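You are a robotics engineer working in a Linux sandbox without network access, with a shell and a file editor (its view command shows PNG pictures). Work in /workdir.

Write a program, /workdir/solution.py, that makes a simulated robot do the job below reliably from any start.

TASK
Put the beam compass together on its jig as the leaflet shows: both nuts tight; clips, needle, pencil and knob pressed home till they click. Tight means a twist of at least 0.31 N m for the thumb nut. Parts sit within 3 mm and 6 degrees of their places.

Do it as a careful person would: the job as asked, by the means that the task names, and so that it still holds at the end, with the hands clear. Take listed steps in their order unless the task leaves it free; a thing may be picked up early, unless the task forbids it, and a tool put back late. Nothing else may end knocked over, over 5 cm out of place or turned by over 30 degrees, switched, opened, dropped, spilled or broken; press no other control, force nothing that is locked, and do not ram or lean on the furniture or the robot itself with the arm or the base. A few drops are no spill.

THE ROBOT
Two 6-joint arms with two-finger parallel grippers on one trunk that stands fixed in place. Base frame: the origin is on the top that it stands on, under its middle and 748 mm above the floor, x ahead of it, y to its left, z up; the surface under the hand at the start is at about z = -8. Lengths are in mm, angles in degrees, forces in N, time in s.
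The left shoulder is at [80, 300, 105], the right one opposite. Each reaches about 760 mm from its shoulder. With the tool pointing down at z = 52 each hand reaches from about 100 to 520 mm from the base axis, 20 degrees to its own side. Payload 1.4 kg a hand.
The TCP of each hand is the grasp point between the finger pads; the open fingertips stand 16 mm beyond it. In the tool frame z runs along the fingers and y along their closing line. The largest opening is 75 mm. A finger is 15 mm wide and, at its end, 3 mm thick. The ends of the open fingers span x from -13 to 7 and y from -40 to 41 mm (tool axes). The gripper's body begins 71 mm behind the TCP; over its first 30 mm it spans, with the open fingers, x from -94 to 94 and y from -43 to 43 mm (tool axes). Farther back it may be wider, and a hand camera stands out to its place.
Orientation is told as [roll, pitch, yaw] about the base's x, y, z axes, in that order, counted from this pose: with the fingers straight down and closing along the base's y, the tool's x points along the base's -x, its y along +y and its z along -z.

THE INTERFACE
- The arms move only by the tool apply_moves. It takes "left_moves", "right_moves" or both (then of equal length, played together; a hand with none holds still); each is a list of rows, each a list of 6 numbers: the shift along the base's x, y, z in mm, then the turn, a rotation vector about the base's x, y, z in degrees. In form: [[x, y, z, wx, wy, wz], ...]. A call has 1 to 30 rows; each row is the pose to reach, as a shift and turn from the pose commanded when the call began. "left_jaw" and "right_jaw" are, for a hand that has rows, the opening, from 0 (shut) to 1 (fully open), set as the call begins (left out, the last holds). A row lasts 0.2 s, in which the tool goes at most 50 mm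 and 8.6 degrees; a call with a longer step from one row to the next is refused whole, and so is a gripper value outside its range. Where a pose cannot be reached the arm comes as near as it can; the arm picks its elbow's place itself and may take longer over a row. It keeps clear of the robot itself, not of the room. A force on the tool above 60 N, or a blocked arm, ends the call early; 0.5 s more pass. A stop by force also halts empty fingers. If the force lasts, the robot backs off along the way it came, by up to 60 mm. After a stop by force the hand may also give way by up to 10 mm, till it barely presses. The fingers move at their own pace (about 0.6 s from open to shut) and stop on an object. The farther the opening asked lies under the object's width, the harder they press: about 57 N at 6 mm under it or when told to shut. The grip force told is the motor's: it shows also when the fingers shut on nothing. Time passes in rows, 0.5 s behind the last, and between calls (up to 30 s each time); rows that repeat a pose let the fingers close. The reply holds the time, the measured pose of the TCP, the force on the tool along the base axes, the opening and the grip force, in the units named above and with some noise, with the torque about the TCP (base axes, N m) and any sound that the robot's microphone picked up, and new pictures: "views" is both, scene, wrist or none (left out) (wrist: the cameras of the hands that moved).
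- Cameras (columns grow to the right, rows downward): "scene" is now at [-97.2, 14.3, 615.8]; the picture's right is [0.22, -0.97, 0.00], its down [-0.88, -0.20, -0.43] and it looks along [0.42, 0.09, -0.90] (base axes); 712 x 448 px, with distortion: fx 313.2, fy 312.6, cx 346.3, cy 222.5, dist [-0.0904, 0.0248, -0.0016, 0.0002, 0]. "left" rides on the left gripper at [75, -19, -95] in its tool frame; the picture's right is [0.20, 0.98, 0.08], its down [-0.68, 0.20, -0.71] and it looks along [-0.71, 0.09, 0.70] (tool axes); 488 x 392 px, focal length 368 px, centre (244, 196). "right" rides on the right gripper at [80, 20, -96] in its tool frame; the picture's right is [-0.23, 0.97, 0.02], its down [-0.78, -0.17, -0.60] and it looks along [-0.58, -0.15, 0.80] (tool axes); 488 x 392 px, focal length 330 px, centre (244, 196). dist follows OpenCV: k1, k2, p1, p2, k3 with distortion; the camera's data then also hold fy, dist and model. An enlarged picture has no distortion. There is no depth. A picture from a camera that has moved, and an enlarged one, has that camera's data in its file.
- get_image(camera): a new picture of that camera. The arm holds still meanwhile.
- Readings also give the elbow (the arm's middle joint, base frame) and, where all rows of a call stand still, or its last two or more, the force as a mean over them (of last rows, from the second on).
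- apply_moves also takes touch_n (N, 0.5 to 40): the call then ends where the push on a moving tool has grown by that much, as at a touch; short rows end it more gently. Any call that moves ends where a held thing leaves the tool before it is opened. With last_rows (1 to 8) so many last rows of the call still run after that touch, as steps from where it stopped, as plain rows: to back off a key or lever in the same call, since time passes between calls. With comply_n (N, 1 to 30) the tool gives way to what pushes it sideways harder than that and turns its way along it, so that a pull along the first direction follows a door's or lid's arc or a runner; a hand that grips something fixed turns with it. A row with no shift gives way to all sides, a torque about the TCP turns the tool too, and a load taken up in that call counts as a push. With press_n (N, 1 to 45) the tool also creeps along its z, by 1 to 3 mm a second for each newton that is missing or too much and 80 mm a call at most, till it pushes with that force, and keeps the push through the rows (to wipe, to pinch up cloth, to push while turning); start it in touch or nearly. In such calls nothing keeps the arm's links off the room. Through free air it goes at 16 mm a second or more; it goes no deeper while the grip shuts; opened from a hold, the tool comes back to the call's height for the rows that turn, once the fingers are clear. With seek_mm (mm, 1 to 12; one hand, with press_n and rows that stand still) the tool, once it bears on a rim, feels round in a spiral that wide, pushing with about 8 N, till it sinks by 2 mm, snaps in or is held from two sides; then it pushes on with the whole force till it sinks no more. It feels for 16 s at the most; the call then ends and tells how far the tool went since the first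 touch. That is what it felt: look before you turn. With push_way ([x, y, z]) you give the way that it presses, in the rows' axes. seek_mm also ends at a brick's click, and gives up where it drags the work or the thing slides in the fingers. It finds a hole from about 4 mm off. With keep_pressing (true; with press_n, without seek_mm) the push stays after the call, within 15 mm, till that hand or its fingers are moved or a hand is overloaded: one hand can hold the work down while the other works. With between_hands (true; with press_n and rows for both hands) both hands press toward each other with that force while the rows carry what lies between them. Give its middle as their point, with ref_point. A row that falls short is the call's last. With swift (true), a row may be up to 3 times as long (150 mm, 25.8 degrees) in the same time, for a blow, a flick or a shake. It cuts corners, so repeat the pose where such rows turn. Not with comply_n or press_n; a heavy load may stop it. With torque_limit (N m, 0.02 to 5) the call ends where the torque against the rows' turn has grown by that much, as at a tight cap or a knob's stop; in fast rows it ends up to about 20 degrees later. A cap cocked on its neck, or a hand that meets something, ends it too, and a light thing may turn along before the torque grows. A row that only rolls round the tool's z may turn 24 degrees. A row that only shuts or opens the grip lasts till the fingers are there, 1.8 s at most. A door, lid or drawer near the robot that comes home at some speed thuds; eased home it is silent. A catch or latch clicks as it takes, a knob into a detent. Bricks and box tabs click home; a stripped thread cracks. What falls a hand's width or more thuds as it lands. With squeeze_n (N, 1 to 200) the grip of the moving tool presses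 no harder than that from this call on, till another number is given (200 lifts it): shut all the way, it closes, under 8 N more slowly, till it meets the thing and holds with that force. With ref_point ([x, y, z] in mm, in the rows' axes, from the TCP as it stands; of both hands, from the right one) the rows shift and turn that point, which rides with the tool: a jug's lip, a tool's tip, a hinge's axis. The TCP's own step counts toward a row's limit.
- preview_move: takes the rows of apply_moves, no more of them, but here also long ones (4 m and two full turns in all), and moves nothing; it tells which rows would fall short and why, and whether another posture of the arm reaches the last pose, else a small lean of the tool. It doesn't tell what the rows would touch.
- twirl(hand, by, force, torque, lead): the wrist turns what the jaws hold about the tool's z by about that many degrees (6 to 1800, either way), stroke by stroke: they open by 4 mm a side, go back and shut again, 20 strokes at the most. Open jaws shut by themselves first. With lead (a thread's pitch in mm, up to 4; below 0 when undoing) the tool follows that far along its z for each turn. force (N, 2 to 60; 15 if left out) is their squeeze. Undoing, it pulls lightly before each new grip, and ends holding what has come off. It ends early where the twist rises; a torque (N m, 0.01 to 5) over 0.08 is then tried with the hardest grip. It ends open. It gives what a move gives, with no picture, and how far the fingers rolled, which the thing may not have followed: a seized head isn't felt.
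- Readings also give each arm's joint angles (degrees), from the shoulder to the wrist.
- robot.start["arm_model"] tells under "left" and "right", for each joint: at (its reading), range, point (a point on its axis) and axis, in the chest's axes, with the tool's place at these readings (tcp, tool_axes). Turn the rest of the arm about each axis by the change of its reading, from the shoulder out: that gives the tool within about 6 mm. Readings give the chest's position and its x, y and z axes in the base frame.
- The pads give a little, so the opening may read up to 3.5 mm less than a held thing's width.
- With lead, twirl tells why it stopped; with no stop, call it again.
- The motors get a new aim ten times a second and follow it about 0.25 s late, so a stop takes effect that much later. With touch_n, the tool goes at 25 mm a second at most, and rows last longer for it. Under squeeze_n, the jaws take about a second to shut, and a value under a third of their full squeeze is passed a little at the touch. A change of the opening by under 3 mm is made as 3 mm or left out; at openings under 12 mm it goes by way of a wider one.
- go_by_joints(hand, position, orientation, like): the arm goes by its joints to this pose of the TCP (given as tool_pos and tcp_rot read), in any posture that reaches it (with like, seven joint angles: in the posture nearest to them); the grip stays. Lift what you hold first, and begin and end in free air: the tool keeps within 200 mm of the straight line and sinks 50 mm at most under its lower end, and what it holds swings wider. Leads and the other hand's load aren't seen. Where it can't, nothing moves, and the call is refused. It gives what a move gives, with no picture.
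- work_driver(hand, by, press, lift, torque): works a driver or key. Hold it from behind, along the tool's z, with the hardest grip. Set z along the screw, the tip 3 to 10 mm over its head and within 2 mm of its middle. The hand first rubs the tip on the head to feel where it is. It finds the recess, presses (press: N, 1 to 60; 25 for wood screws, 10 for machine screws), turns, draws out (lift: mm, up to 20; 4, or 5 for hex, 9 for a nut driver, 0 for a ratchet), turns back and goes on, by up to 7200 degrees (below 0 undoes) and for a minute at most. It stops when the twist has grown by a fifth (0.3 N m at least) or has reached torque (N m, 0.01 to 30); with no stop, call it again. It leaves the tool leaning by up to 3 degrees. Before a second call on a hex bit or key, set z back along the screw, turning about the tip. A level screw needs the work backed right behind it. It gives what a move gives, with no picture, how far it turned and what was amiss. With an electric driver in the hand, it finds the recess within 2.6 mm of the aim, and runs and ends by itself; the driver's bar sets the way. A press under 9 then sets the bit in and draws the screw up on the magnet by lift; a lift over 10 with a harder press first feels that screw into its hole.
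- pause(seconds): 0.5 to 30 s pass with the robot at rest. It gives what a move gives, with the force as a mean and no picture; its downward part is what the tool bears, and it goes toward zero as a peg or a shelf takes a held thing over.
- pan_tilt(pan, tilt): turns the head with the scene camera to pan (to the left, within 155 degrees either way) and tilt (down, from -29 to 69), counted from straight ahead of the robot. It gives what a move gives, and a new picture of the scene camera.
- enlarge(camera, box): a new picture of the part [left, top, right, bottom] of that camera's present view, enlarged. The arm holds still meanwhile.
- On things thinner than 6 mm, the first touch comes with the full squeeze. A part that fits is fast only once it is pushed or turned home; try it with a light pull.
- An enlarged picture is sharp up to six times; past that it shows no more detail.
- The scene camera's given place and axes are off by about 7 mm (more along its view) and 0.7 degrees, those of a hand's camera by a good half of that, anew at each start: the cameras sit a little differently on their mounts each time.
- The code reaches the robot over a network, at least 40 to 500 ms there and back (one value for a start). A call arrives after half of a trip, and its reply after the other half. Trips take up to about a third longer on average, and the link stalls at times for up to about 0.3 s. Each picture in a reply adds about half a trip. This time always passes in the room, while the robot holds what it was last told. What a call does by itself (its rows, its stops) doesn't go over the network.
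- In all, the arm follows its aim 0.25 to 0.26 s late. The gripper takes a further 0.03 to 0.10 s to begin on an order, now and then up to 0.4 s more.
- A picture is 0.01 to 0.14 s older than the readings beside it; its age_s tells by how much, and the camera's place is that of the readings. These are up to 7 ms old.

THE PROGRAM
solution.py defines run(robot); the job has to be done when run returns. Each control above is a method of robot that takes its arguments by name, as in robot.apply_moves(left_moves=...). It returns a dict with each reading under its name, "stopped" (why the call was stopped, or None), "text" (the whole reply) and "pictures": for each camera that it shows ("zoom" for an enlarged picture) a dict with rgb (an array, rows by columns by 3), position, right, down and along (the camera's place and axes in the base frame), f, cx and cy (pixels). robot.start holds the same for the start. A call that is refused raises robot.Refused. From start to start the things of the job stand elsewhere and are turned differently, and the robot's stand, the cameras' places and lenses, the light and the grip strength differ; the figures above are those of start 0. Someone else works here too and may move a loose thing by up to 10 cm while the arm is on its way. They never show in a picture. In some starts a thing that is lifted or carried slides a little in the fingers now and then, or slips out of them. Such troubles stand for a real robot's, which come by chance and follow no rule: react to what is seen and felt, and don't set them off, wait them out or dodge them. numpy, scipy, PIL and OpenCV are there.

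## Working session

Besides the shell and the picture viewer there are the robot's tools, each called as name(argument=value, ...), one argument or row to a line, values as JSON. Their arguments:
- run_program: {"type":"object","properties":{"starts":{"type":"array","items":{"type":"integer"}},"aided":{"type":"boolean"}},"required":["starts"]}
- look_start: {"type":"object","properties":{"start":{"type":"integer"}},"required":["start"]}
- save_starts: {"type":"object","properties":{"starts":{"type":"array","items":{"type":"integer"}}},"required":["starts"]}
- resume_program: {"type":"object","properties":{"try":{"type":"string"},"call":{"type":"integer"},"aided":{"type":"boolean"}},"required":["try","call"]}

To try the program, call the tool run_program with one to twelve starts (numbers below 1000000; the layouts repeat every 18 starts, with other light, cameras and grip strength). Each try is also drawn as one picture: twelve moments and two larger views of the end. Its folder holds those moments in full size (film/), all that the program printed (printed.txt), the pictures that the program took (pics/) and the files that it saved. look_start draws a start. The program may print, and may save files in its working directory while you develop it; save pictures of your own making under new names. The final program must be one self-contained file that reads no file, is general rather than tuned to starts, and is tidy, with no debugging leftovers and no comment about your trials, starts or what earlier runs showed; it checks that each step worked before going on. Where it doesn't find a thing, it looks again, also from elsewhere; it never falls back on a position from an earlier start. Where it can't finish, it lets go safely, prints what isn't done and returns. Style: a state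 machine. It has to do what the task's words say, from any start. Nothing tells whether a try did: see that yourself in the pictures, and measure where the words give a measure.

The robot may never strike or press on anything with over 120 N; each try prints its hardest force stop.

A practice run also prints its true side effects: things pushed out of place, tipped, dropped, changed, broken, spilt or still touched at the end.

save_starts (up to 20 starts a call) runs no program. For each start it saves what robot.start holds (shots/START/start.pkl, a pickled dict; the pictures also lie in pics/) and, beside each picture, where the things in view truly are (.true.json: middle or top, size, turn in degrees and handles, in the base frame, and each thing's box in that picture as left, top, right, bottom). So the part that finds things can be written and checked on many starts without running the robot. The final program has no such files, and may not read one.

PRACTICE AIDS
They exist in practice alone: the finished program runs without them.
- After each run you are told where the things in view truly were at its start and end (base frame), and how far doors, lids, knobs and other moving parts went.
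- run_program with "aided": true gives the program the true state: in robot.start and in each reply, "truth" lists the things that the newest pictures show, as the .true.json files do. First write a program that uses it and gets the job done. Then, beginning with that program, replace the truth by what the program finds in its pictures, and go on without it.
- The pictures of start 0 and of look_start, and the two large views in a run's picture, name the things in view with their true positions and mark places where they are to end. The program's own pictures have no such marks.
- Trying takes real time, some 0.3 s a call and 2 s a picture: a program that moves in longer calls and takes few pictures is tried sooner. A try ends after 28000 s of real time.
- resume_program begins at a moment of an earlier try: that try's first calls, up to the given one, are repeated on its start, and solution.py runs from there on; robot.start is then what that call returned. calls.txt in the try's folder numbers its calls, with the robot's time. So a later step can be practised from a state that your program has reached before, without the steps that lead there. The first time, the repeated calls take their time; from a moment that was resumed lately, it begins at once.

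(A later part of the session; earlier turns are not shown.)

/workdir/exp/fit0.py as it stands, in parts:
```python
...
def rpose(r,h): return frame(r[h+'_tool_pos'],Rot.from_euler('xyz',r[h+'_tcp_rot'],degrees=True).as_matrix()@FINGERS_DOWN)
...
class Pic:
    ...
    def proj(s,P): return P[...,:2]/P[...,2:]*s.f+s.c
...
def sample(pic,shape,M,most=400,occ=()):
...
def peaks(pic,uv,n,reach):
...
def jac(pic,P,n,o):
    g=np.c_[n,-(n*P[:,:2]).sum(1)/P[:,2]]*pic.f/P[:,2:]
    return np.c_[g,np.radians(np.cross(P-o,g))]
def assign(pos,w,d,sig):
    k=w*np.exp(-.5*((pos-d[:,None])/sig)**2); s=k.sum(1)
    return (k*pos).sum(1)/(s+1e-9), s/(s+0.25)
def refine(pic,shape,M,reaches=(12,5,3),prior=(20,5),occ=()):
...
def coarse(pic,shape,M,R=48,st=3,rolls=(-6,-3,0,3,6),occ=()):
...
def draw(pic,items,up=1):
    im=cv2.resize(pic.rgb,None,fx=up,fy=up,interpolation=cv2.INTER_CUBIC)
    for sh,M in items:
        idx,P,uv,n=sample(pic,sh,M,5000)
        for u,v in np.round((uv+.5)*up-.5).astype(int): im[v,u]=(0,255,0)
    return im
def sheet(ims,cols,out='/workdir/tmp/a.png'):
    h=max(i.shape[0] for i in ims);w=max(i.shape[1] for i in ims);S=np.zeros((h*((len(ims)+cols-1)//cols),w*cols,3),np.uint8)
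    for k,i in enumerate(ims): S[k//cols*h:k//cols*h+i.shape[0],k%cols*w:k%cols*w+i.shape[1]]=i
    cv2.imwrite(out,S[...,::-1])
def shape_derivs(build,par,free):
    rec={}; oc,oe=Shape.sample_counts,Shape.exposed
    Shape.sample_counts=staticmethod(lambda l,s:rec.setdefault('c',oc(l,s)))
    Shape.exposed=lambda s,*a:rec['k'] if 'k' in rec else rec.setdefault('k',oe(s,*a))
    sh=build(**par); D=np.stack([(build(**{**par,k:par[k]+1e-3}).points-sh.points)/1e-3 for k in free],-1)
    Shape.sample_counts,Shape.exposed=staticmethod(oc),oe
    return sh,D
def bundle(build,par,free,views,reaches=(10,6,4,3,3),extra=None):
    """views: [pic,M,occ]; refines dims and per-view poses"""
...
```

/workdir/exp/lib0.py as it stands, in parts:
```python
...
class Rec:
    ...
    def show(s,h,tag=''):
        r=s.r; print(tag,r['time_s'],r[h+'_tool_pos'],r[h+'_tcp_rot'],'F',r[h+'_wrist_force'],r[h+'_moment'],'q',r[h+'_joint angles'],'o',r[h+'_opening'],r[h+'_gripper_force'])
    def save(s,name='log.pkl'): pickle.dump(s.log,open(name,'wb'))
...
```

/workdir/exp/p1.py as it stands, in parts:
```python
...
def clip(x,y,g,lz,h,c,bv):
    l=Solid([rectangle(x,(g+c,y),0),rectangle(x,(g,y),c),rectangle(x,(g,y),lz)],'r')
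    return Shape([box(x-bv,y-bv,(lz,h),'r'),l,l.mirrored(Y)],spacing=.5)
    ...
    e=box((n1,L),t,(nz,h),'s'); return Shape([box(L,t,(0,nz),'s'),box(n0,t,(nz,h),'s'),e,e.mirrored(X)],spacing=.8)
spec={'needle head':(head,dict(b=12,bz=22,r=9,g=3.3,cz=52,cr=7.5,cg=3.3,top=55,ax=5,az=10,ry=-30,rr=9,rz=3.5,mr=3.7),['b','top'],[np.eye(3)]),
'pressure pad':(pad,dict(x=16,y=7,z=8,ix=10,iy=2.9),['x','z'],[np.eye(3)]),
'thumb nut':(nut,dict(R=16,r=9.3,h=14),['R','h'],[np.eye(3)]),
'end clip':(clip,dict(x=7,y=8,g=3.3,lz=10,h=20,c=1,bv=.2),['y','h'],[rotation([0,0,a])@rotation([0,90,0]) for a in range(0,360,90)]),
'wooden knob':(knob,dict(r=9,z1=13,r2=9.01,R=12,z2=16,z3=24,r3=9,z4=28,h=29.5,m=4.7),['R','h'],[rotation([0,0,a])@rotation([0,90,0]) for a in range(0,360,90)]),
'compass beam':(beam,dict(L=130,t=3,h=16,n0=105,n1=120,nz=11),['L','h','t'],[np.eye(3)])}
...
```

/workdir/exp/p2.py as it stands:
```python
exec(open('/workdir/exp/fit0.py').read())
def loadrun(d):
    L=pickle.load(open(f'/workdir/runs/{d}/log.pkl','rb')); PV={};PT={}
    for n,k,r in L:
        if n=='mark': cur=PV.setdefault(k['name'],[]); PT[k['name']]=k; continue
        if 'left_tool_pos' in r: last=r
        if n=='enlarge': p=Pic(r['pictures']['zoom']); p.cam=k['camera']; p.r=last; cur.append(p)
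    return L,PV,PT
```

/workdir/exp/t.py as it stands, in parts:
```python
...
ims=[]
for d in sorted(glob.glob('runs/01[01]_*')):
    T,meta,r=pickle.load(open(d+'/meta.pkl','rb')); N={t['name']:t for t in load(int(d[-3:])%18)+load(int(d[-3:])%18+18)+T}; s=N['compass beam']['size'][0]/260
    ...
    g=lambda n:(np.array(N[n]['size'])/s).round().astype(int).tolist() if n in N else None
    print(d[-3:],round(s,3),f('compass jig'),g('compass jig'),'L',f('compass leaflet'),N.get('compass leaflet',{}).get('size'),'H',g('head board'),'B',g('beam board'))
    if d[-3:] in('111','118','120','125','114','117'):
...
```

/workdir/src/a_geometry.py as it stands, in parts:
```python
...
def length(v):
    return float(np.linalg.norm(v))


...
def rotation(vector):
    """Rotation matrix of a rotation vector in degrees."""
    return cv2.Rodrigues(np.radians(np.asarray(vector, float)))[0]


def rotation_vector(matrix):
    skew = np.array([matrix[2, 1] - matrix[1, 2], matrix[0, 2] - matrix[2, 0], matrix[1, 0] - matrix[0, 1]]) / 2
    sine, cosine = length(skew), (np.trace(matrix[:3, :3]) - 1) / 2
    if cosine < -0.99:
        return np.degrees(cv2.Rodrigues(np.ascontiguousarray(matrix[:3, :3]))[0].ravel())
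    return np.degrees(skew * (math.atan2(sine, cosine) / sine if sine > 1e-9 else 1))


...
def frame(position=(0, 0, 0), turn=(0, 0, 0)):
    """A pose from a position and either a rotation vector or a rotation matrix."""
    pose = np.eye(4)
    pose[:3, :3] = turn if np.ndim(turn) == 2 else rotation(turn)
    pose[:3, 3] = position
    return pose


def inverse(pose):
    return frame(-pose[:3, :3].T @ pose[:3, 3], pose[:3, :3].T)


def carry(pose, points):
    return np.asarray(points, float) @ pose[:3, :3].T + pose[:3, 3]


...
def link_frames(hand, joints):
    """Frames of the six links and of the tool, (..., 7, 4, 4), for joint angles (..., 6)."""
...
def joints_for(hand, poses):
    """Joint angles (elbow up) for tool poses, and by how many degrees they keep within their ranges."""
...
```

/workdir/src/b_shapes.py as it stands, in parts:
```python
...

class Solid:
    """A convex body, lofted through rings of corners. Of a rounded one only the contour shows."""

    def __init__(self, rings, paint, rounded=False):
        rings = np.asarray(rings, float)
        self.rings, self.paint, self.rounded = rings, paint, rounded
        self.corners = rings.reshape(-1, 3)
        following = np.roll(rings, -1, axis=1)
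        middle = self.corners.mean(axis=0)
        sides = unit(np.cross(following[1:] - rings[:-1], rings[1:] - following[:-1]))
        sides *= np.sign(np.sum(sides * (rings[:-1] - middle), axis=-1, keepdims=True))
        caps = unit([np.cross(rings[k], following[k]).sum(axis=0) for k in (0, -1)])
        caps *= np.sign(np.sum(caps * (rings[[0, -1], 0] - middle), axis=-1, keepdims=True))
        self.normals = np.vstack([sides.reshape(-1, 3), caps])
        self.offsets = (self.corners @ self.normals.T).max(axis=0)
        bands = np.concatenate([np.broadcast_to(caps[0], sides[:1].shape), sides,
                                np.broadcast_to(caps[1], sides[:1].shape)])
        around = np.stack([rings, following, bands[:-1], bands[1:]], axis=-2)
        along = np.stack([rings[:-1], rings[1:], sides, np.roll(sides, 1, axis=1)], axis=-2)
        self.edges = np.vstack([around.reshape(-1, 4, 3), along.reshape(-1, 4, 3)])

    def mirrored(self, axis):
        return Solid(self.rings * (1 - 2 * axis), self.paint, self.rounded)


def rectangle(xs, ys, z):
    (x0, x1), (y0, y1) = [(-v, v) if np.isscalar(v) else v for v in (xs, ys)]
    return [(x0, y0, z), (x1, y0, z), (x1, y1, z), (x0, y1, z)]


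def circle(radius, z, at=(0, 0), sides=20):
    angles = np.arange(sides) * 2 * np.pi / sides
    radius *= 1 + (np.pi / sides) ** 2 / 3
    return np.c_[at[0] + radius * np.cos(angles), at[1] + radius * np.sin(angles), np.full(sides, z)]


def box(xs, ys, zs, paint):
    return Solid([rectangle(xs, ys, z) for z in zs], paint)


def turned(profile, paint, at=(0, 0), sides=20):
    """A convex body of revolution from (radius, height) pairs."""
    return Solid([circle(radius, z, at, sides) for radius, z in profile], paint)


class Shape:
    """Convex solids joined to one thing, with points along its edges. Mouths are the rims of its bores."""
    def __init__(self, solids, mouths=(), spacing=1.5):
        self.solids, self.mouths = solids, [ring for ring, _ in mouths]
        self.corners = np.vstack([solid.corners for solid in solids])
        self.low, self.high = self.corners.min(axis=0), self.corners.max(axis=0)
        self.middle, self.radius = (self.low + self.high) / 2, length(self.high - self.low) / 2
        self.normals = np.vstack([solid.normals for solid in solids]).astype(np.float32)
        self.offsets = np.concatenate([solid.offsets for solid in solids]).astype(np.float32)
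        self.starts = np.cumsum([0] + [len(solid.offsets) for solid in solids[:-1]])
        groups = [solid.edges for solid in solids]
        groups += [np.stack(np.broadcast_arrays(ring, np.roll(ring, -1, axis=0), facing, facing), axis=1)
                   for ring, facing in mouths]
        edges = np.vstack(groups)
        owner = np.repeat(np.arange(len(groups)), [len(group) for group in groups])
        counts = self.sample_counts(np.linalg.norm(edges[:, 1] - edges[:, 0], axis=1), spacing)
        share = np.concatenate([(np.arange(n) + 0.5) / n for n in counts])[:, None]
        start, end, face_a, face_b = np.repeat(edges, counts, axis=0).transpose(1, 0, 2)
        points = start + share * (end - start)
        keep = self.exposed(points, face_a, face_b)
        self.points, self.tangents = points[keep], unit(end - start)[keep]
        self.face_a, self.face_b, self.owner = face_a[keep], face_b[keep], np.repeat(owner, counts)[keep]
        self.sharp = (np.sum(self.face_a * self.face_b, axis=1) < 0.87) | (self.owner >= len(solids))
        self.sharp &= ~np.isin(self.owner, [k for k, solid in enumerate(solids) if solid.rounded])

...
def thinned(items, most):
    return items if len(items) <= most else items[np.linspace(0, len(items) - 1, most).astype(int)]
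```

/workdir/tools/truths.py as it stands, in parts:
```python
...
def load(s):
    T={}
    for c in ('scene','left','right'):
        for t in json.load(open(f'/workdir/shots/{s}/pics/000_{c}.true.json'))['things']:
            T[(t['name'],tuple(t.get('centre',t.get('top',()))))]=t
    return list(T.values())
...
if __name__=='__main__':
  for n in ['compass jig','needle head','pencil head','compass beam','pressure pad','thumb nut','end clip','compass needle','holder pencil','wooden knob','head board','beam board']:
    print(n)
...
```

View /workdir/tmp/a.png

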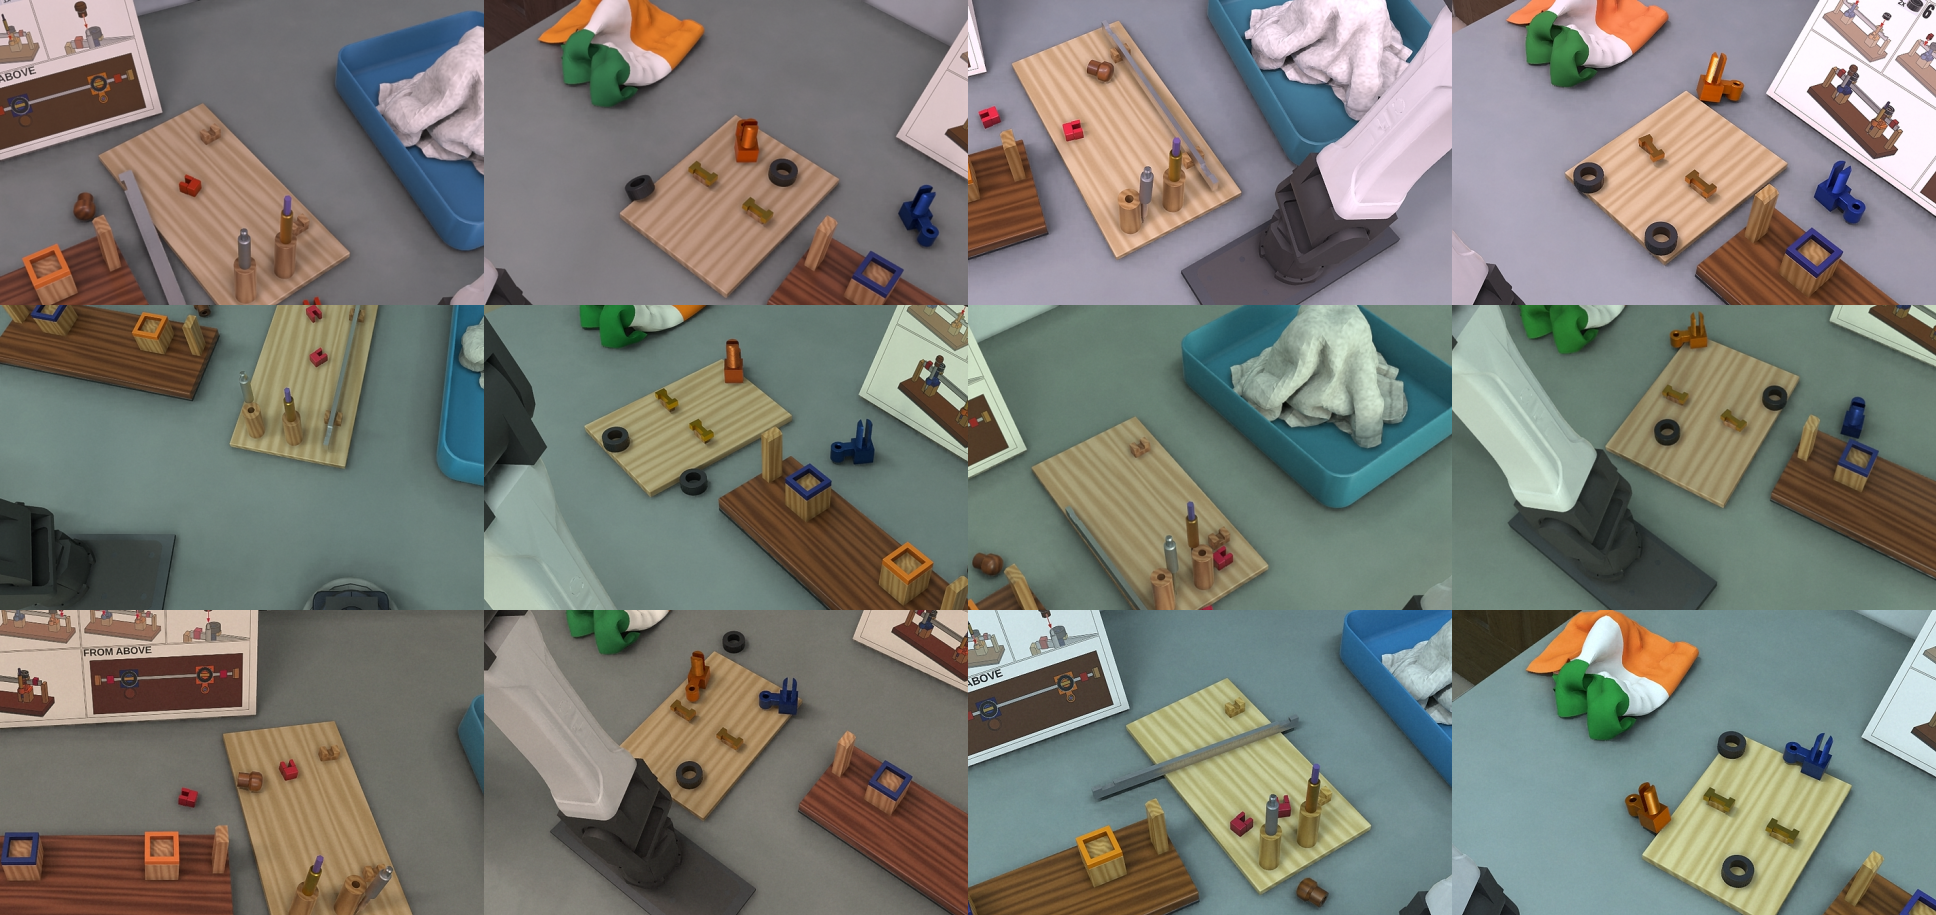

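```bash
cd /workdir && export OMP_NUM_THREADS=1 && cat >> exp/p2.py <<'E'
import glob
sys.path.insert(0,'/workdir/tools'); from truths import load
def mosaic(d):
    T,meta,r=pickle.load(open(d+'/meta.pkl','rb')); N={t['name']:t for t in load(int(d[-3:])%18)+T}
    def tile(c,rad):
        k=min((i for i,m in enumerate(meta) if m[1]==rad),key=lambda i:length(np.array(meta[i][0])-c)); return Pic(dict(meta[k][2],rgb=cv2.imread(f'{d}/m/{k}.png')[...,::-1].copy()))
    return N,tile,N['compass beam']['size'][0]/260
def locate(p,sh,W,s,R=120,st=5):
    M=inverse(p.pose)@W; M[:3,3]/=s
    return max([refine(p,sh,m,(4*st,2.4*st,1.6*st),(8,2)) for m in coarse(p,sh,M,R,st,(-2,0,2))[:2]],key=lambda t:t[1])[0]
E
cat > exp/p3.py <<'E'
exec(open('/workdir/exp/p2.py').read())
def board(x,y,z,bv,h1,h2,hy,hr,hz,cx,cy,cw,cd,c0,c1,cg):
    S=[Solid([rectangle(x,y,0),rectangle(x,y,z-bv),rectangle(x-bv,y-bv,z)],'p',True)]+[turned([(hr,z),(hr,hz)],'p',(h,hy)) for h in(h1,h2)]
    C=[box((cx-cw,cx+cw),(cy-cd,cy+cd),(z,c0),'p'),box((cx-cw,cx-cg),(cy-cd,cy+cd),(c0,c1),'p'),box((cx+cg,cx+cw),(cy-cd,cy+cd),(c0,c1),'p')]
    return Shape(S+C+[c.mirrored(Y) for c in C],spacing=1)
def needle(r,cz,z0,R,z1,c,pr,h,pc): return Shape([turned([(.2,0),(r,cz),(r,z0)],'s'),turned([(R-c,z0),(R,z0+c),(R,z1-c),(R-c,z1)],'s'),turned([(pr,z1),(pr,h-pc),(pr-pc,h)],'s')],spacing=.7)
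def pencil(r,cz,z0,R,z1,c,pr,h): return Shape([turned([(.2,0),(r,cz),(r,z0)],'s'),turned([(R-c,z0),(R,z0+c),(R,z1-c),(R-c,z1)],'s'),turned([(pr,z1),(pr,h)],'s')],spacing=.7)
ims=[]
par=dict(x=75,y=142.5,z=9.3,bv=.8,h1=-47,h2=3,hy=-117,hr=9.5,hz=65,cx=47,cy=92,cw=8.5,cd=6,c0=17.3,c1=24,cg=3.5); sh=board(**par); views=[]
for d in ('010_start111','010_start114','011_start118','011_start120','011_start125','011_start122'):
    N,tile,s=mosaic('runs/'+d); t=N['beam board']; p=tile(np.array(t['centre']),170)
    W=frame(t['centre'][:2]+t['foot_top_z'][:1],[0,0,t['yaw']]); views.append([p,locate(p,sh,W,s,30,2),()])
    print([(carry(inverse(W),N[n]['centre'])/s).round() for n in('compass beam','compass needle','holder pencil')])
sh=bundle(board,par,[k for k in par if k not in('y',)],views,(5,4,4,3,3,3,2,2)); ims+=[draw(v[0],[(sh,v[1])],2)[150:800,200:1000] for v in views[:2]]
L,PV,PT=loadrun('009_start0'); L2,PV2,PT2=loadrun('009_start14')
for name,build,par,V,T,s in (('holder pencil',pencil,dict(r=3.5,cz=13,z0=54,R=6,z1=97,c=.8,pr=3.5,h=119),PV['holder pencil'][1:],PT,1.05),('compass needle',needle,dict(r=3.5,cz=13,z0=54,R=6,z1=97,c=.8,pr=3.3,h=108.6,pc=.8),PV2['holder pencil'][:2],PT2,.931)):
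    sh=build(**par); views=[[p,locate(p,sh,frame(T[name]['centre'])@frame(-sh.middle*s),s),()] for p in V]
    sh=bundle(build,par,[k for k in par if k not in('h','R')],views,(10,8,6,6,4,4,4,3,3,3)); ims+=[draw(v[0],[(sh,v[1])],2)[:780,:800] for v in views[-2:]]
sheet([cv2.resize(cv2.dilate(i,np.ones((2,2))),None,fx=.7,fy=.7,interpolation=cv2.INTER_AREA) for i in ims],3)
E
python exp/p3.py
```

```text
[array([-96., -32.,   8.]), array([ -47., -117.,   66.]), array([   3., -118.,   71.])]
[array([49., -0., 25.]), array([ -32., -124.,   66.]), array([   4., -118.,   71.])]
[array([-71., -81.,  17.]), array([ -30., -115.,   63.]), array([   3., -103.,   72.])]
[array([-113., -166.,    7.]), array([  15., -130.,   66.]), array([ -47., -118.,   72.])]
[array([-30.,  43.,  17.]), array([ -46., -118.,   67.]), array([   4., -119.,   72.])]
[array([47.,  0., 25.]), array([ -13., -121.,   66.]), array([ -47., -117.,   71.])]
x=74.05?, z=8.50?, bv=-0.42?, h1=-46.63?, h2=3.68?, hy=-117.96?, hr=10.79, hz=63.71?, cx=46.87?, cy=90.47?, cw=7.95, cd=5.92, c0=19.85?, c1=20.00?, cg=2.47 support [0.58 0.64 0.63 0.57 0.61 0.62]
r=3.34, cz=18.83?, z0=52.76, z1=95.71, c=-0.04, pr=3.35 support [0.75 0.89 0.87]
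r=3.73, cz=14.48?, z0=53.35?, z1=96.68, c=-0.01, pr=3.35, pc=-0.06 support [0.54 0.75]
```

View /workdir/tmp/a.png

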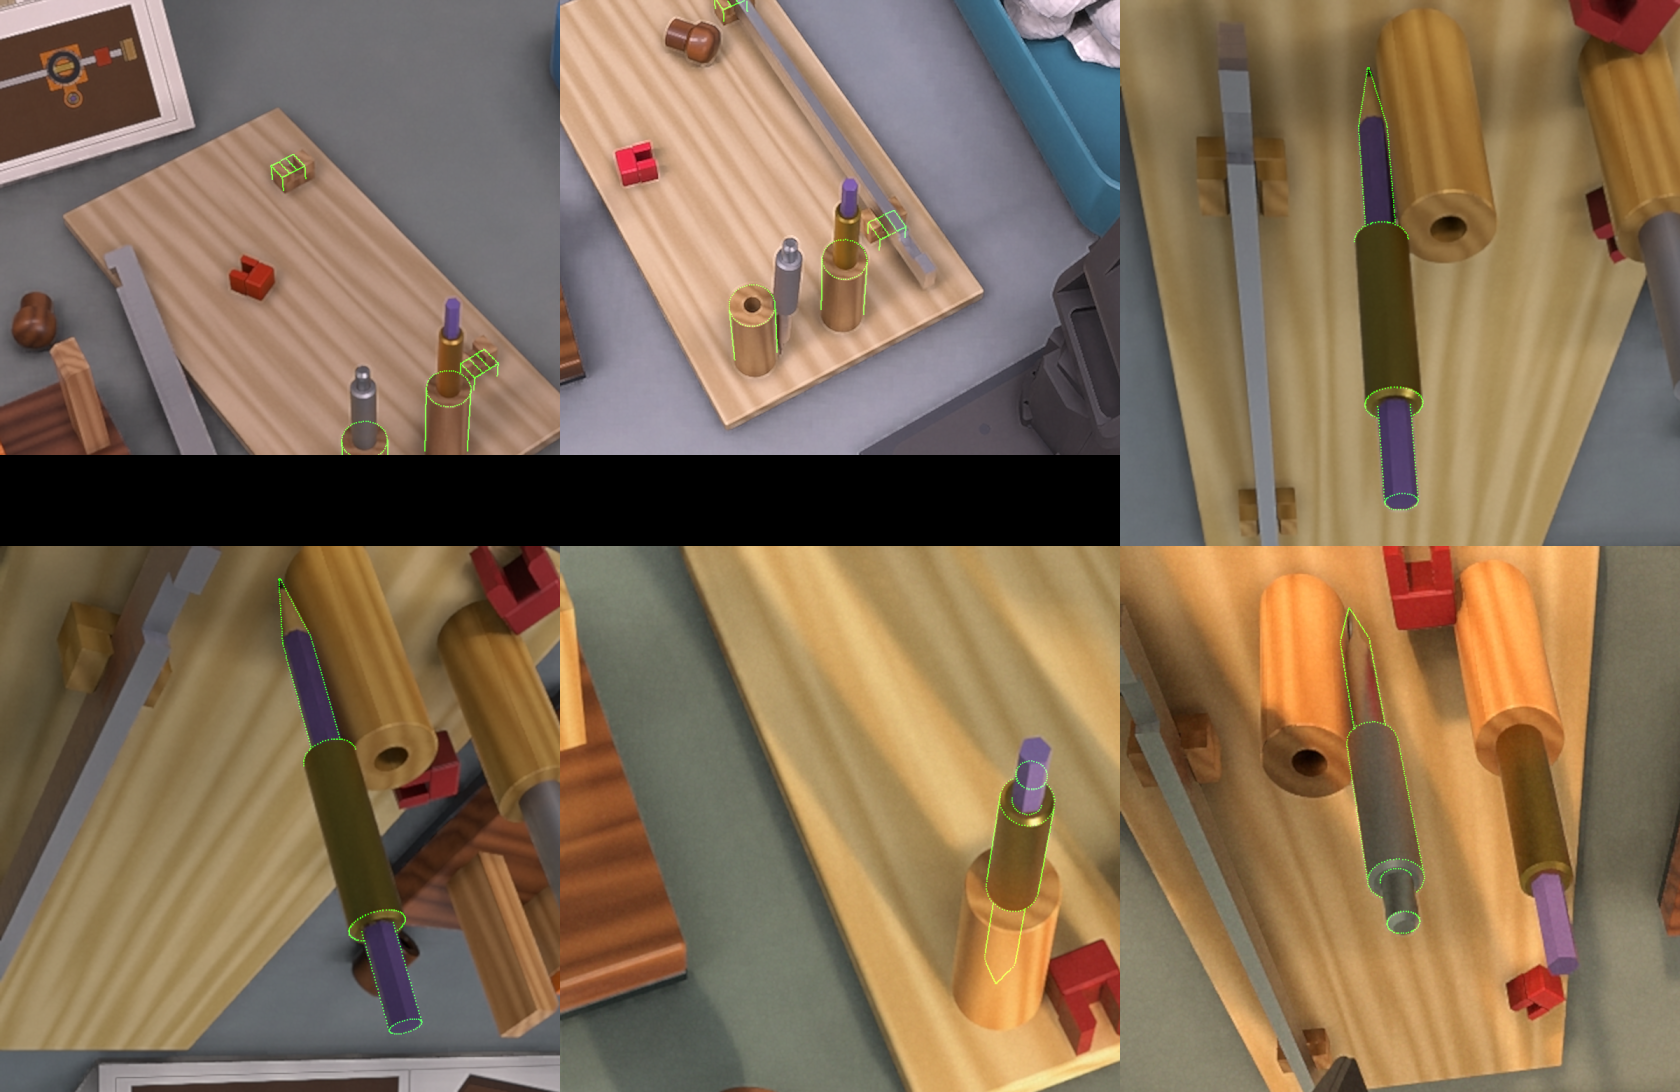

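```bash
cd /workdir && export OMP_NUM_THREADS=1 && sed -i "s/k not in('y',)/k not in('y','x','bv','c0','cg')/; s/hr=9.5/hr=10.8/; s/cx=47,cy=92,cw=8.5,cd=6,c0=17.3,c1=24/cx=49,cy=91,cw=10,cd=6,c0=17.3,c1=26/" exp/p3.py && python exp/p3.py | sed -n 7p
cat > exp/g2.py <<'E'
exec(open('/workdir/exp/p2.py').read())
def finger(o,**p):
    R=[rectangle((p[k+'0'],p[k+'1']),(o/2+p[k+'i'],o/2+p[k+'t']),p[k+'z']) for k in 'abkde']
    S=[Solid([b,a],'k',True) for a,b in zip(R,R[1:])]
    return Shape(S+[s.mirrored(Y) for s in S],spacing=.7)
FP={}
for k,v in zip('abkde',[(16,-3.5,4.5,0,1.5),(14,-5.2,6.1,0,2.7),(-14,-30,6.5,0,7),(-40,-53,7,2.4,18.6),(-60,-71,7,4,28)]): FP.update(zip([k+s for s in 'z01it'],map(float,v)))
groups=[]; sh75=finger(75,**FP)
for d in('009_start14','009_start0'):
    L,PV,PT=loadrun(d)
    for h,o in (HANDS,HANDS[::-1]):
        p=PV['own '+h][0]; M=inverse(p.pose)@rpose(p.r,h); groups.append([M,M,True,[(p,p.r[h+'_opening']) for p in PV['own '+h]]])
        for p in PV['portrait '+h]:
            M=inverse(p.pose)@rpose(p.r,h); groups.append([M,M,False,[(p,p.r[h+'_opening'])]]); p.occ=[(sh75,inverse(p.pose)@rpose(p.r,o))]
n0=len(groups)
for f in sorted(glob.glob('shots/*/start.pkl')):
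    r=pickle.load(open(f,'rb'))
    for h in HANDS:
        p=Pic(r['pictures'][h]); M=inverse(p.pose)@rpose(r,h); groups.append([M,M,True,[(p,r[h+'_opening'])]])
for g in groups:
    p,o=g[3][0]; sh=finger(o,**FP) if o!=75 else sh75; occ=getattr(p,'occ',())
    g[0],s,_=max([refine(p,sh,m,(12,8,5),(5,.3 if g[2] else 3),occ) for m in coarse(p,sh,g[0],(30 if p.f>500 else 14) if g[2] else 160,2 if g[2] else 5,(0,) if g[2] else (-6,-3,0,3,6),occ)[:2]],key=lambda t:t[1]); g.append(s)
groups=[g for g in groups if g[2] or g[4]>.45]; n0=len(groups)-76
free=[k for k in FP if k not in('az','bz','dz','ez','ai','at')]; par=dict(FP); m=len(free)
for reach in (12,10,8,8,6,6,5,4,4,3,3,3,3):
    SD={o:shape_derivs(lambda **k:finger(o,**k),par,free) for o in {o for g in groups for p,o in g[3]}}; dat=[]
    for gi,g in enumerate(groups):
        for p,o in g[3]:
            sh,D=SD[o]; idx,P,uv,n=sample(p,sh,g[0],900,getattr(p,'occ',())); pos,w=peaks(p,uv,n,reach); J=jac(p,P,n,np.zeros(3))
            dat.append((gi,pos,w,np.c_[np.einsum('ni,nik->nk',J[:,:3]@g[0][:3,:3],D[idx]),J],(1 if gi<n0 else .15)*np.where(sh.points[idx,2]<-35,.15,1)))
    x=np.zeros(m+6*len(groups)); pr=np.r_[np.full(m,1/.5**2),np.concatenate([1/np.array([2.5,2.5,4.5,.3,.3,.3] if g[2] else [20,20,20,4,4,4])**2 for g in groups])]
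    def err(g): E=g[0]@inverse(g[1]); return np.r_[E[:3,3],rotation_vector(E)]
    x0=np.r_[np.zeros(m),np.concatenate([-err(g) for g in groups])]
    for sig in np.geomspace(reach/2,max(.8,reach/6),5):
        H=np.diag(pr); b=pr*x0
        for gi,pos,w,A,wt in dat:
            ii=np.r_[:m,m+6*gi:m+6*gi+6]; y,W=assign(pos,w,A@x[ii],sig); W=W*wt
            H[np.ix_(ii,ii)]+=(A.T*W)@A/sig**2/4; b[ii]+=(A.T*W)@y/sig**2/4
        x=np.linalg.solve(H,b)
    for k,d in zip(free,x): par[k]+=d
    for i,g in enumerate(groups): d=x[m+6*i:m+6*i+6]; g[0]=frame(d[:3],d[3:])@g[0]
for k in 'abkde': print([round(float(par[k+s]),2) for s in 'z01it'])
E=np.array([err(g) for g in groups if g[2]]); print('cam err mean',E.mean(0),'sd',E.std(0),'max',abs(E).max(0)); print(E[:4])
ims=[cv2.dilate(draw(p,[(finger(o,**par),g[0])]),np.ones((2,2))) for g in groups[:n0] for p,o in g[3]]
sheet([ims[i] for i in (3,4,6,12)],4)
E
python exp/g2.py
```

```text
z=6.23?, h1=-47.31, h2=3.19, hy=-117.07, hr=10.82, hz=63.15?, cx=49.61, cy=89.77, cw=12.04, cd=5.31, c1=26.12? support [0.69 0.75 0.72 0.7  0.73 0.75]
[16.0, 3.08, -6.02, 0.0, 1.5]
[14.0, -6.15, 5.84, -0.2, 2.98]
[-12.05, -29.47, 5.89, 0.61, 7.53]
[-40.0, -54.75, 6.18, 2.57, 18.93]
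[-60.0, -72.79, 6.33, 3.92, 25.2]
cam err mean [ 0.45  0.13 -0.03 -0.    0.01 -0.  ] sd [2.51 2.68 4.5  0.11 0.11 0.15] max [ 7.97  7.96 10.72  0.47  0.53  0.35]
[[-0.29 -2.22  0.91  0.02 -0.11 -0.27]
 [ 1.8  -1.83  2.39  0.42  0.05 -0.13]
 [ 2.72  0.31 10.71  0.06  0.53 -0.17]
 [ 1.53  6.59  2.7   0.47  0.12 -0.1 ]]
```

View /workdir/tmp/a.png

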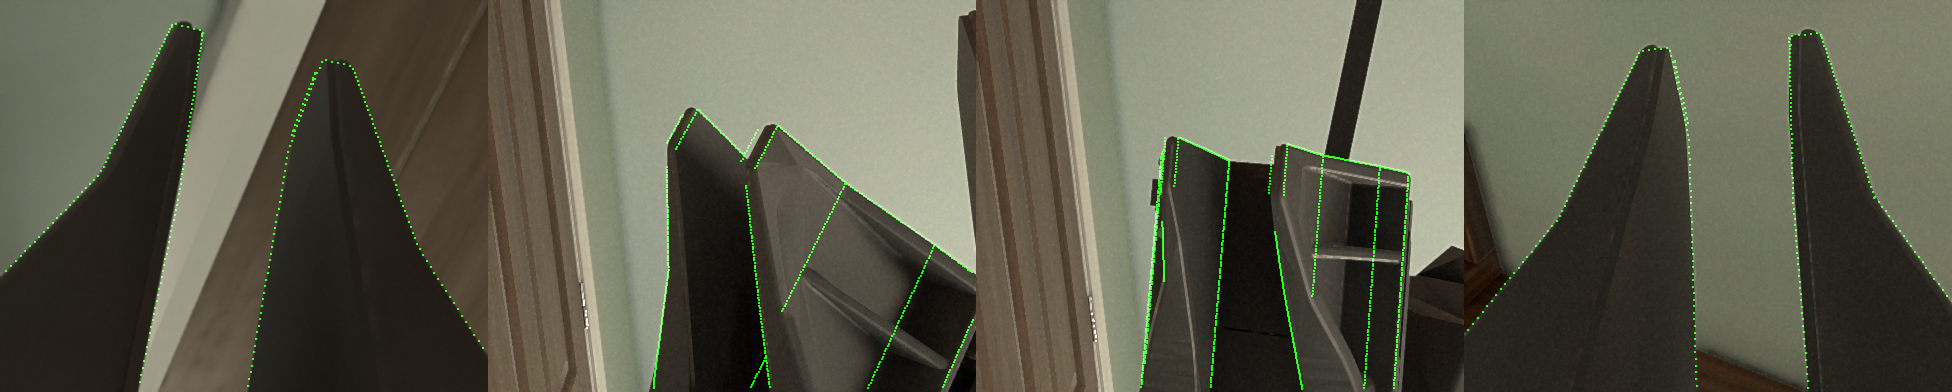

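```bash
cd /workdir && export OMP_NUM_THREADS=1 && python - <<'E'
s=open('src/b_shapes.py').read()
s=s.replace('''        self.edges = np.vstack([around.reshape(-1, 4, 3), along.reshape(-1, 4, 3)])
''','''        self.edges = np.vstack([around.reshape(-1, 4, 3), along.reshape(-1, 4, 3)])
        low, high = self.corners.min(axis=0), self.corners.max(axis=0)
        self.middle, self.half = np.float32((low + high) / 2), np.float32((high - low) / 2)
''')
s=s.replace('''        return Solid(self.rings * (1 - 2 * axis), self.paint, self.rounded)
''','''        return Solid(self.rings * (1 - 2 * axis), self.paint, self.rounded)

    def distance(self, points):
        """Distance from the box or, for a body of revolution, the cylinder around the solid."""
        x, y, z = (np.abs(points[:, k] - self.middle[k]) for k in range(3))
        if self.rings.shape[1] >= ROUND_SIDES:
            gaps = np.array([np.hypot(x, y) - self.half[0], z - self.half[2]])
        else:
            gaps = np.array([x, y, z]) - self.half[:, None]
        return np.linalg.norm(np.maximum(gaps, 0), axis=0) + np.minimum(gaps.max(axis=0), 0)
''')
s=s.replace('''class Solid:''','''ROUND_SIDES = 20


class Solid:''').replace("sides=20","sides=ROUND_SIDES")
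s=s.replace('''def turned(profile, paint, at=(0, 0), sides=ROUND_SIDES):''','''def turned(profile, paint, at=(0, 0), sides=ROUND_SIDES, rounded=False):''').replace("for radius, z in profile], paint)","for radius, z in profile], paint, rounded)")
s=s.replace("self.solids, self.mouths = solids, [ring for ring, _ in mouths]","self.solids = solids")
open('src/b_shapes.py','w').write(s)
E
cat > src/c_parts.py <<'E'


# --------------------------------------------------------------------------- the kit, in mm at its nominal size

def with_mirror(axis, *solids):
    return [*solids, *(solid.mirrored(axis) for solid in solids)]


def slab(xs, ys, zs, paint):
    """A board with eased upper edges."""
    return Solid([rectangle(xs, ys, zs[0]), rectangle(xs, ys, zs[1] - 0.85),
                  rectangle(xs - 0.85, (ys[0] + 0.85, ys[1] - 0.85), zs[1])], paint, rounded=True)


def jig_shape():
    solids = [slab(149.8, (-69.7, 39.5), (6.2, 21.8), "walnut")]
    solids += with_mirror(X, Solid([rectangle((130.7, 143.1), 9.9, 21.8), rectangle((130.7, 143.1), 9.9, 84),
                                    rectangle((135, 143.1), 9.9, 88)], "pine"))
    for x, paint in ((-75, "blue"), (75, "orange")):
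        rim = (56.2, 63.2)
        solids += [box((x - 17.9, x + 17.9), 17.9, (21.8, 56.2), "pine"),
                   box((x - 17.9, x - 12.42), 12.42, rim, paint), box((x + 12.42, x + 17.9), 12.42, rim, paint),
                   *with_mirror(Y, box((x - 17.9, x + 17.9), (12.42, 17.9), rim, paint))]
    return Shape(solids, spacing=1.2)


def head_shape(paint):
    def prong_ring(radius, z):
        angles = np.linspace(math.asin(3.28 / radius), math.pi - math.asin(3.28 / radius), 9)
        return np.c_[radius * np.cos(angles), radius * np.sin(angles), np.full(9, z)]

    prong = Solid([prong_ring(8.9, 21.5), prong_ring(8.9, 52.8), prong_ring(7.85, 55)], paint)
    return Shape([box(12, 12, (0, 21.5), paint), *with_mirror(Y, prong), box(5.9, (-25, -12), (9.4, 21.5), paint),
                  turned([(8.92, 3.2), (8.92, 21.5)], paint, (0, -30.1))],
                 [(circle(4.7, 21.5, (0, -30.1)), Z)], spacing=1)


def beam_shape():
    return Shape([box(130, 3, (0, 11.75), "steel"), box(104.5, 3, (11.75, 16), "steel"),
                  *with_mirror(X, box((119.45, 130), 3, (11.75, 16), "steel"))], spacing=1)


def pad_shape():
    return Shape([box(9.16, 2.95, (0, 8), "brass"), *with_mirror(X, box((9.16, 16), 7.05, (0, 8), "brass"))],
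                 spacing=0.7)


def nut_shape():
    return Shape([turned([(16, 0), (16, 14)], "black", sides=32)],
                 [(circle(9.33, 14, sides=32), Z), (circle(9.33, 0, sides=32), -Z)], spacing=0.8)


def clip_shape():
    leg = Solid([rectangle(7, (4.46, 8), 0), rectangle(7, (3.26, 8), 1.2), rectangle(7, (3.26, 8), 10.2)], "red")
    return Shape([box(6.8, 7.8, (10.2, 20), "red"), *with_mirror(Y, leg)], spacing=0.7)


def needle_shape():
    return Shape([turned([(0.2, 0), (3.4, 16), (3.4, 52.8)], "steel"), turned([(6, 52.8), (6, 96.7)], "steel"),
                  turned([(3.35, 96.7), (3.35, 108.6)], "steel")], spacing=1)


def pencil_shape():
    return Shape([turned([(0.2, 0), (3.34, 18.8), (3.34, 52.8)], "purple"), turned([(6, 52.8), (6, 95.7)], "brass"),
                  turned([(3.35, 95.7), (3.35, 119)], "purple")], spacing=1)


def knob_shape():
    return Shape([turned([(9, 0), (9, 12.9)], "brown"),
                  turned([(8.8, 12.9), (12, 16.1), (12, 24.2), (10, 27.8), (0.5, 29.5)], "brown", rounded=True)],
                 [(circle(4.7, 0), -Z)], spacing=0.8)


def beam_board_shape():
    cradle = [box((37.6, 61.6), (84.5, 95.1), (8, 17.3), "pine"), box((37.6, 46.1), (84.5, 95.1), (17.3, 26), "pine"),
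              box((53.1, 61.6), (84.5, 95.1), (17.3, 26), "pine")]
    holders = [turned([(10.8, 8), (10.8, 64)], "pine", (x, -117.1)) for x in (-47.3, 3.2)]
    return Shape([slab(75, (-142.5, 142.5), (1, 8), "pine"), *holders, *with_mirror(Y, *cradle)], spacing=1.5)


def finger_shape():
    """The finger on the tool's +y side, with the jaws shut."""
    rings = [rectangle(xs, ys, z) for xs, ys, z in (
        ((-84, 6.3), (4.6, 28.6), -71), ((-54.75, 6.2), (2.57, 18.9), -39.5), ((-29.5, 5.9), (0.61, 7.53), -11.55),
        ((-6.15, 5.84), (-0.2, 2.98), 14.5), ((-4.6, 5), (0.5, 2.2), 15.8))]
    return [Solid(pair, "black", rounded=True) for pair in zip(rings, rings[1:])]
E
cat > exp/c1.py <<'E'
exec(open('/workdir/exp/p2.py').read()); exec(open('/workdir/src/c_parts.py').read())
side=[rotation([0,0,a])@rotation([0,90,0]) for a in range(0,360,90)]; up=[np.eye(3)]
K={'needle head':(head_shape('blue'),up),'pencil head':(head_shape('orange'),up),'pressure pad':(pad_shape(),up),'thumb nut':(nut_shape(),up),'end clip':(clip_shape(),side),'wooden knob':(knob_shape(),side),'compass needle':(needle_shape(),up),'holder pencil':(pencil_shape(),up),'compass beam':(beam_shape(),up),'beam board':(beam_board_shape(),up),'compass jig':(jig_shape(),up)}
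out=[]
for d in sorted(glob.glob('runs/01[01]_*')):
    N,tile,s=mosaic(d); w=tile(np.array([200,-100,10]),280).rgb[250:330].reshape(-1,3); white=np.median(w,0)
    for n,(sh,Rs) in K.items():
        if n not in N: continue
        t=N[n]; big=sh.radius>100; p=tile(np.array(t['centre'])+[t['centre'][2]*.5,0,0],170 if big else 40); c=[]
        for R in Rs:
            M=inverse(p.pose)@frame(t['centre'],rotation([0,0,t['yaw']])@R)@frame(-sh.middle*s); M[:3,3]/=s
            c+=[refine(p,sh,m,(6,3),(4,1)) for m in coarse(p,sh,M,30 if big else 60,2,(0,))]
        if not c: continue
        M,sup,_=max(c,key=lambda t:t[1])
        if sup<.55: continue
        for paint in {so.paint for so in sh.solids}:
            m=np.zeros(p.rgb.shape[:2],np.uint8)
            for so in sh.solids[1 if n in('compass needle','holder pencil') else 0:]:
                if so.paint==paint: cv2.fillConvexPoly(m,cv2.convexHull(np.round(p.proj(carry(M,so.corners))).astype(np.int32)),1)
            px=cv2.GaussianBlur(p.rgb,(0,0),.8)[cv2.erode(m,np.ones((4,4)))>0]
            if len(px)>20: out.append((d[-3:],n+':'+paint,thinned(px,200),white))
    out.append((d[-3:],'table',thinned(w,200),white))
pickle.dump(out,open('tmp/col.pkl','wb'))
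names=sorted({o[1] for o in out}); ims=[]
for n in names:
    im=np.full((240,480,3),255,np.uint8)
    for k,wb in enumerate((0,1)):
        cv2.line(im,(k*240+90,0),(k*240+90,240),(200,200,200)); cv2.line(im,(0,140),(480,140),(200,200,200))
        for r in(.25,.5): cv2.circle(im,(k*240+90,140),int(r*200),(220,220,220))
        for o in out:
            if o[1]!=n: continue
            c=o[2]/(o[3]/o[3].mean() if wb else 1)+4.; c=c/c.sum(1,keepdims=True); a=c[:,0]-(c[:,1]+c[:,2])/2; b=(c[:,1]-c[:,2])*.866
            im[np.clip(140-b*200,0,239).astype(int),np.clip(k*240+90+a*200,0,479).astype(int)]=o[2]//2
    cv2.putText(im,n,(5,15),0,.5,(0,0,0)); ims.append(im)
    c=np.vstack([o[2]/(o[3]/o[3].mean())+4. for o in out if o[1]==n]); v=c.max(1)-4; c=c/c.sum(1,keepdims=True); a=c[:,0]-(c[:,1]+c[:,2])/2; b=(c[:,1]-c[:,2])*.866; q=[5,20,50,80,95]
    print(n,sum(o[1]==n for o in out),'hue',np.percentile(np.degrees(np.arctan2(b,a)),q).round(),'sat',np.percentile(np.hypot(a,b),q),'val',np.percentile(v,q).round())
sheet(ims,4)
L,_,_=loadrun('009_start14'); A=[]
for n,k,r in L:
    if r and 'tag' in r:
        h=r['tag'][0]; q=joints_for(h,rpose(r,h))[0]; F=link_frames(h,q); ax=np.array([F[i,:3,a] for i,a in enumerate(JOINT_AXES)])
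        A.append((r['cmd']-q,-(ax*(np.cross((F[6,:3,3]-F[:6,:3,3])/1000,r[h+'_wrist_force'])+r[h+'_moment'])).sum(1)))
A=np.array(A); print('kp Nm/deg',[np.polyfit(A[:,0,j],A[:,1,j],1).round(2) for j in range(6)],'corr',[np.corrcoef(A[:,0,j],A[:,1,j])[0,1].round(2) for j in range(6)],'fric',np.median(abs(A[:,1]),0))
E
python exp/c1.py | sed 's/np.float64//g; s/array//g'
```

```text
beam board:pine 16 hue [16. 26. 32. 35. 38.] sat [0.07 0.12 0.14 0.17 0.24] val [109. 139. 168. 198. 231.]
compass beam:steel 15 hue [-129.  -48.   15.   31.   37.] sat [0.   0.01 0.02 0.12 0.16] val [ 83. 113. 132. 149. 167.]
compass jig:blue 5 hue [-128. -125. -121. -117.  -98.] sat [0.14 0.22 0.26 0.29 0.33] val [ 43.  67. 101. 124. 128.]
compass jig:orange 5 hue [17. 19. 23. 29. 30.] sat [0.34 0.36 0.43 0.49 0.54] val [116. 166. 216. 234. 243.]
compass jig:pine 5 hue [-117.   20.   25.   30.   32.] sat [0.16 0.21 0.25 0.29 0.45] val [ 85. 115. 144. 175. 216.]
compass jig:walnut 5 hue [10. 14. 19. 24. 28.] sat [0.2  0.25 0.28 0.32 0.35] val [ 83.  98. 115. 136. 155.]
compass needle:steel 15 hue [-89. -17.  13.  25.  37.] sat [0.01 0.02 0.04 0.08 0.14] val [ 78.  91. 104. 124. 153.]
end clip:red 16 hue [-11.  -9.  -1.   7.   9.] sat [0.29 0.38 0.44 0.51 0.61] val [ 81. 108. 152. 183. 209.]
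holder pencil:brass 16 hue [-91.  25.  33.  38.  42.] sat [0.13 0.24 0.29 0.36 0.42] val [ 83.  95. 112. 134. 165.]
holder pencil:purple 16 hue [-104. -100.  -94.  -85.  -57.] sat [0.09 0.12 0.14 0.16 0.19] val [ 80.  98. 119. 157. 185.]
needle head:blue 17 hue [-140. -136. -132. -129. -124.] sat [0.12 0.27 0.34 0.38 0.47] val [ 38.  56.  76. 103. 140.]
pencil head:orange 14 hue [13. 18. 22. 26. 29.] sat [0.36 0.42 0.49 0.56 0.62] val [ 82. 107. 134. 162. 198.]
pressure pad:brass 17 hue [28. 32. 38. 43. 45.] sat [0.25 0.29 0.32 0.39 0.47] val [ 76.  96. 118. 140. 165.]
table 17 hue [-163. -121.  -10.   38.  141.] sat [0.   0.   0.01 0.03 0.17] val [ 46.  87. 122. 158. 201.]
thumb nut:black 17 hue [-137.  -93.  -27.   29.   80.] sat [0.01 0.01 0.02 0.1  0.14] val [19. 32. 46. 57. 98.]
wooden knob:brown 13 hue [12. 15. 18. 22. 26.] sat [0.14 0.19 0.24 0.28 0.32] val [ 56.  77. 100. 126. 156.]
kp Nm/deg [([0.14, 0.  ]), ([-0.57, -0.24]), ([1.76, 0.15]), ([-1.28, -0.03]), ([0.14, 0.02]), ([0.16, 0.01])] corr [(0.2), (-0.9), (0.98), (-0.95), (0.71), (0.8)] fric [0.22 0.5  1.82 1.05 0.11 0.09]
```

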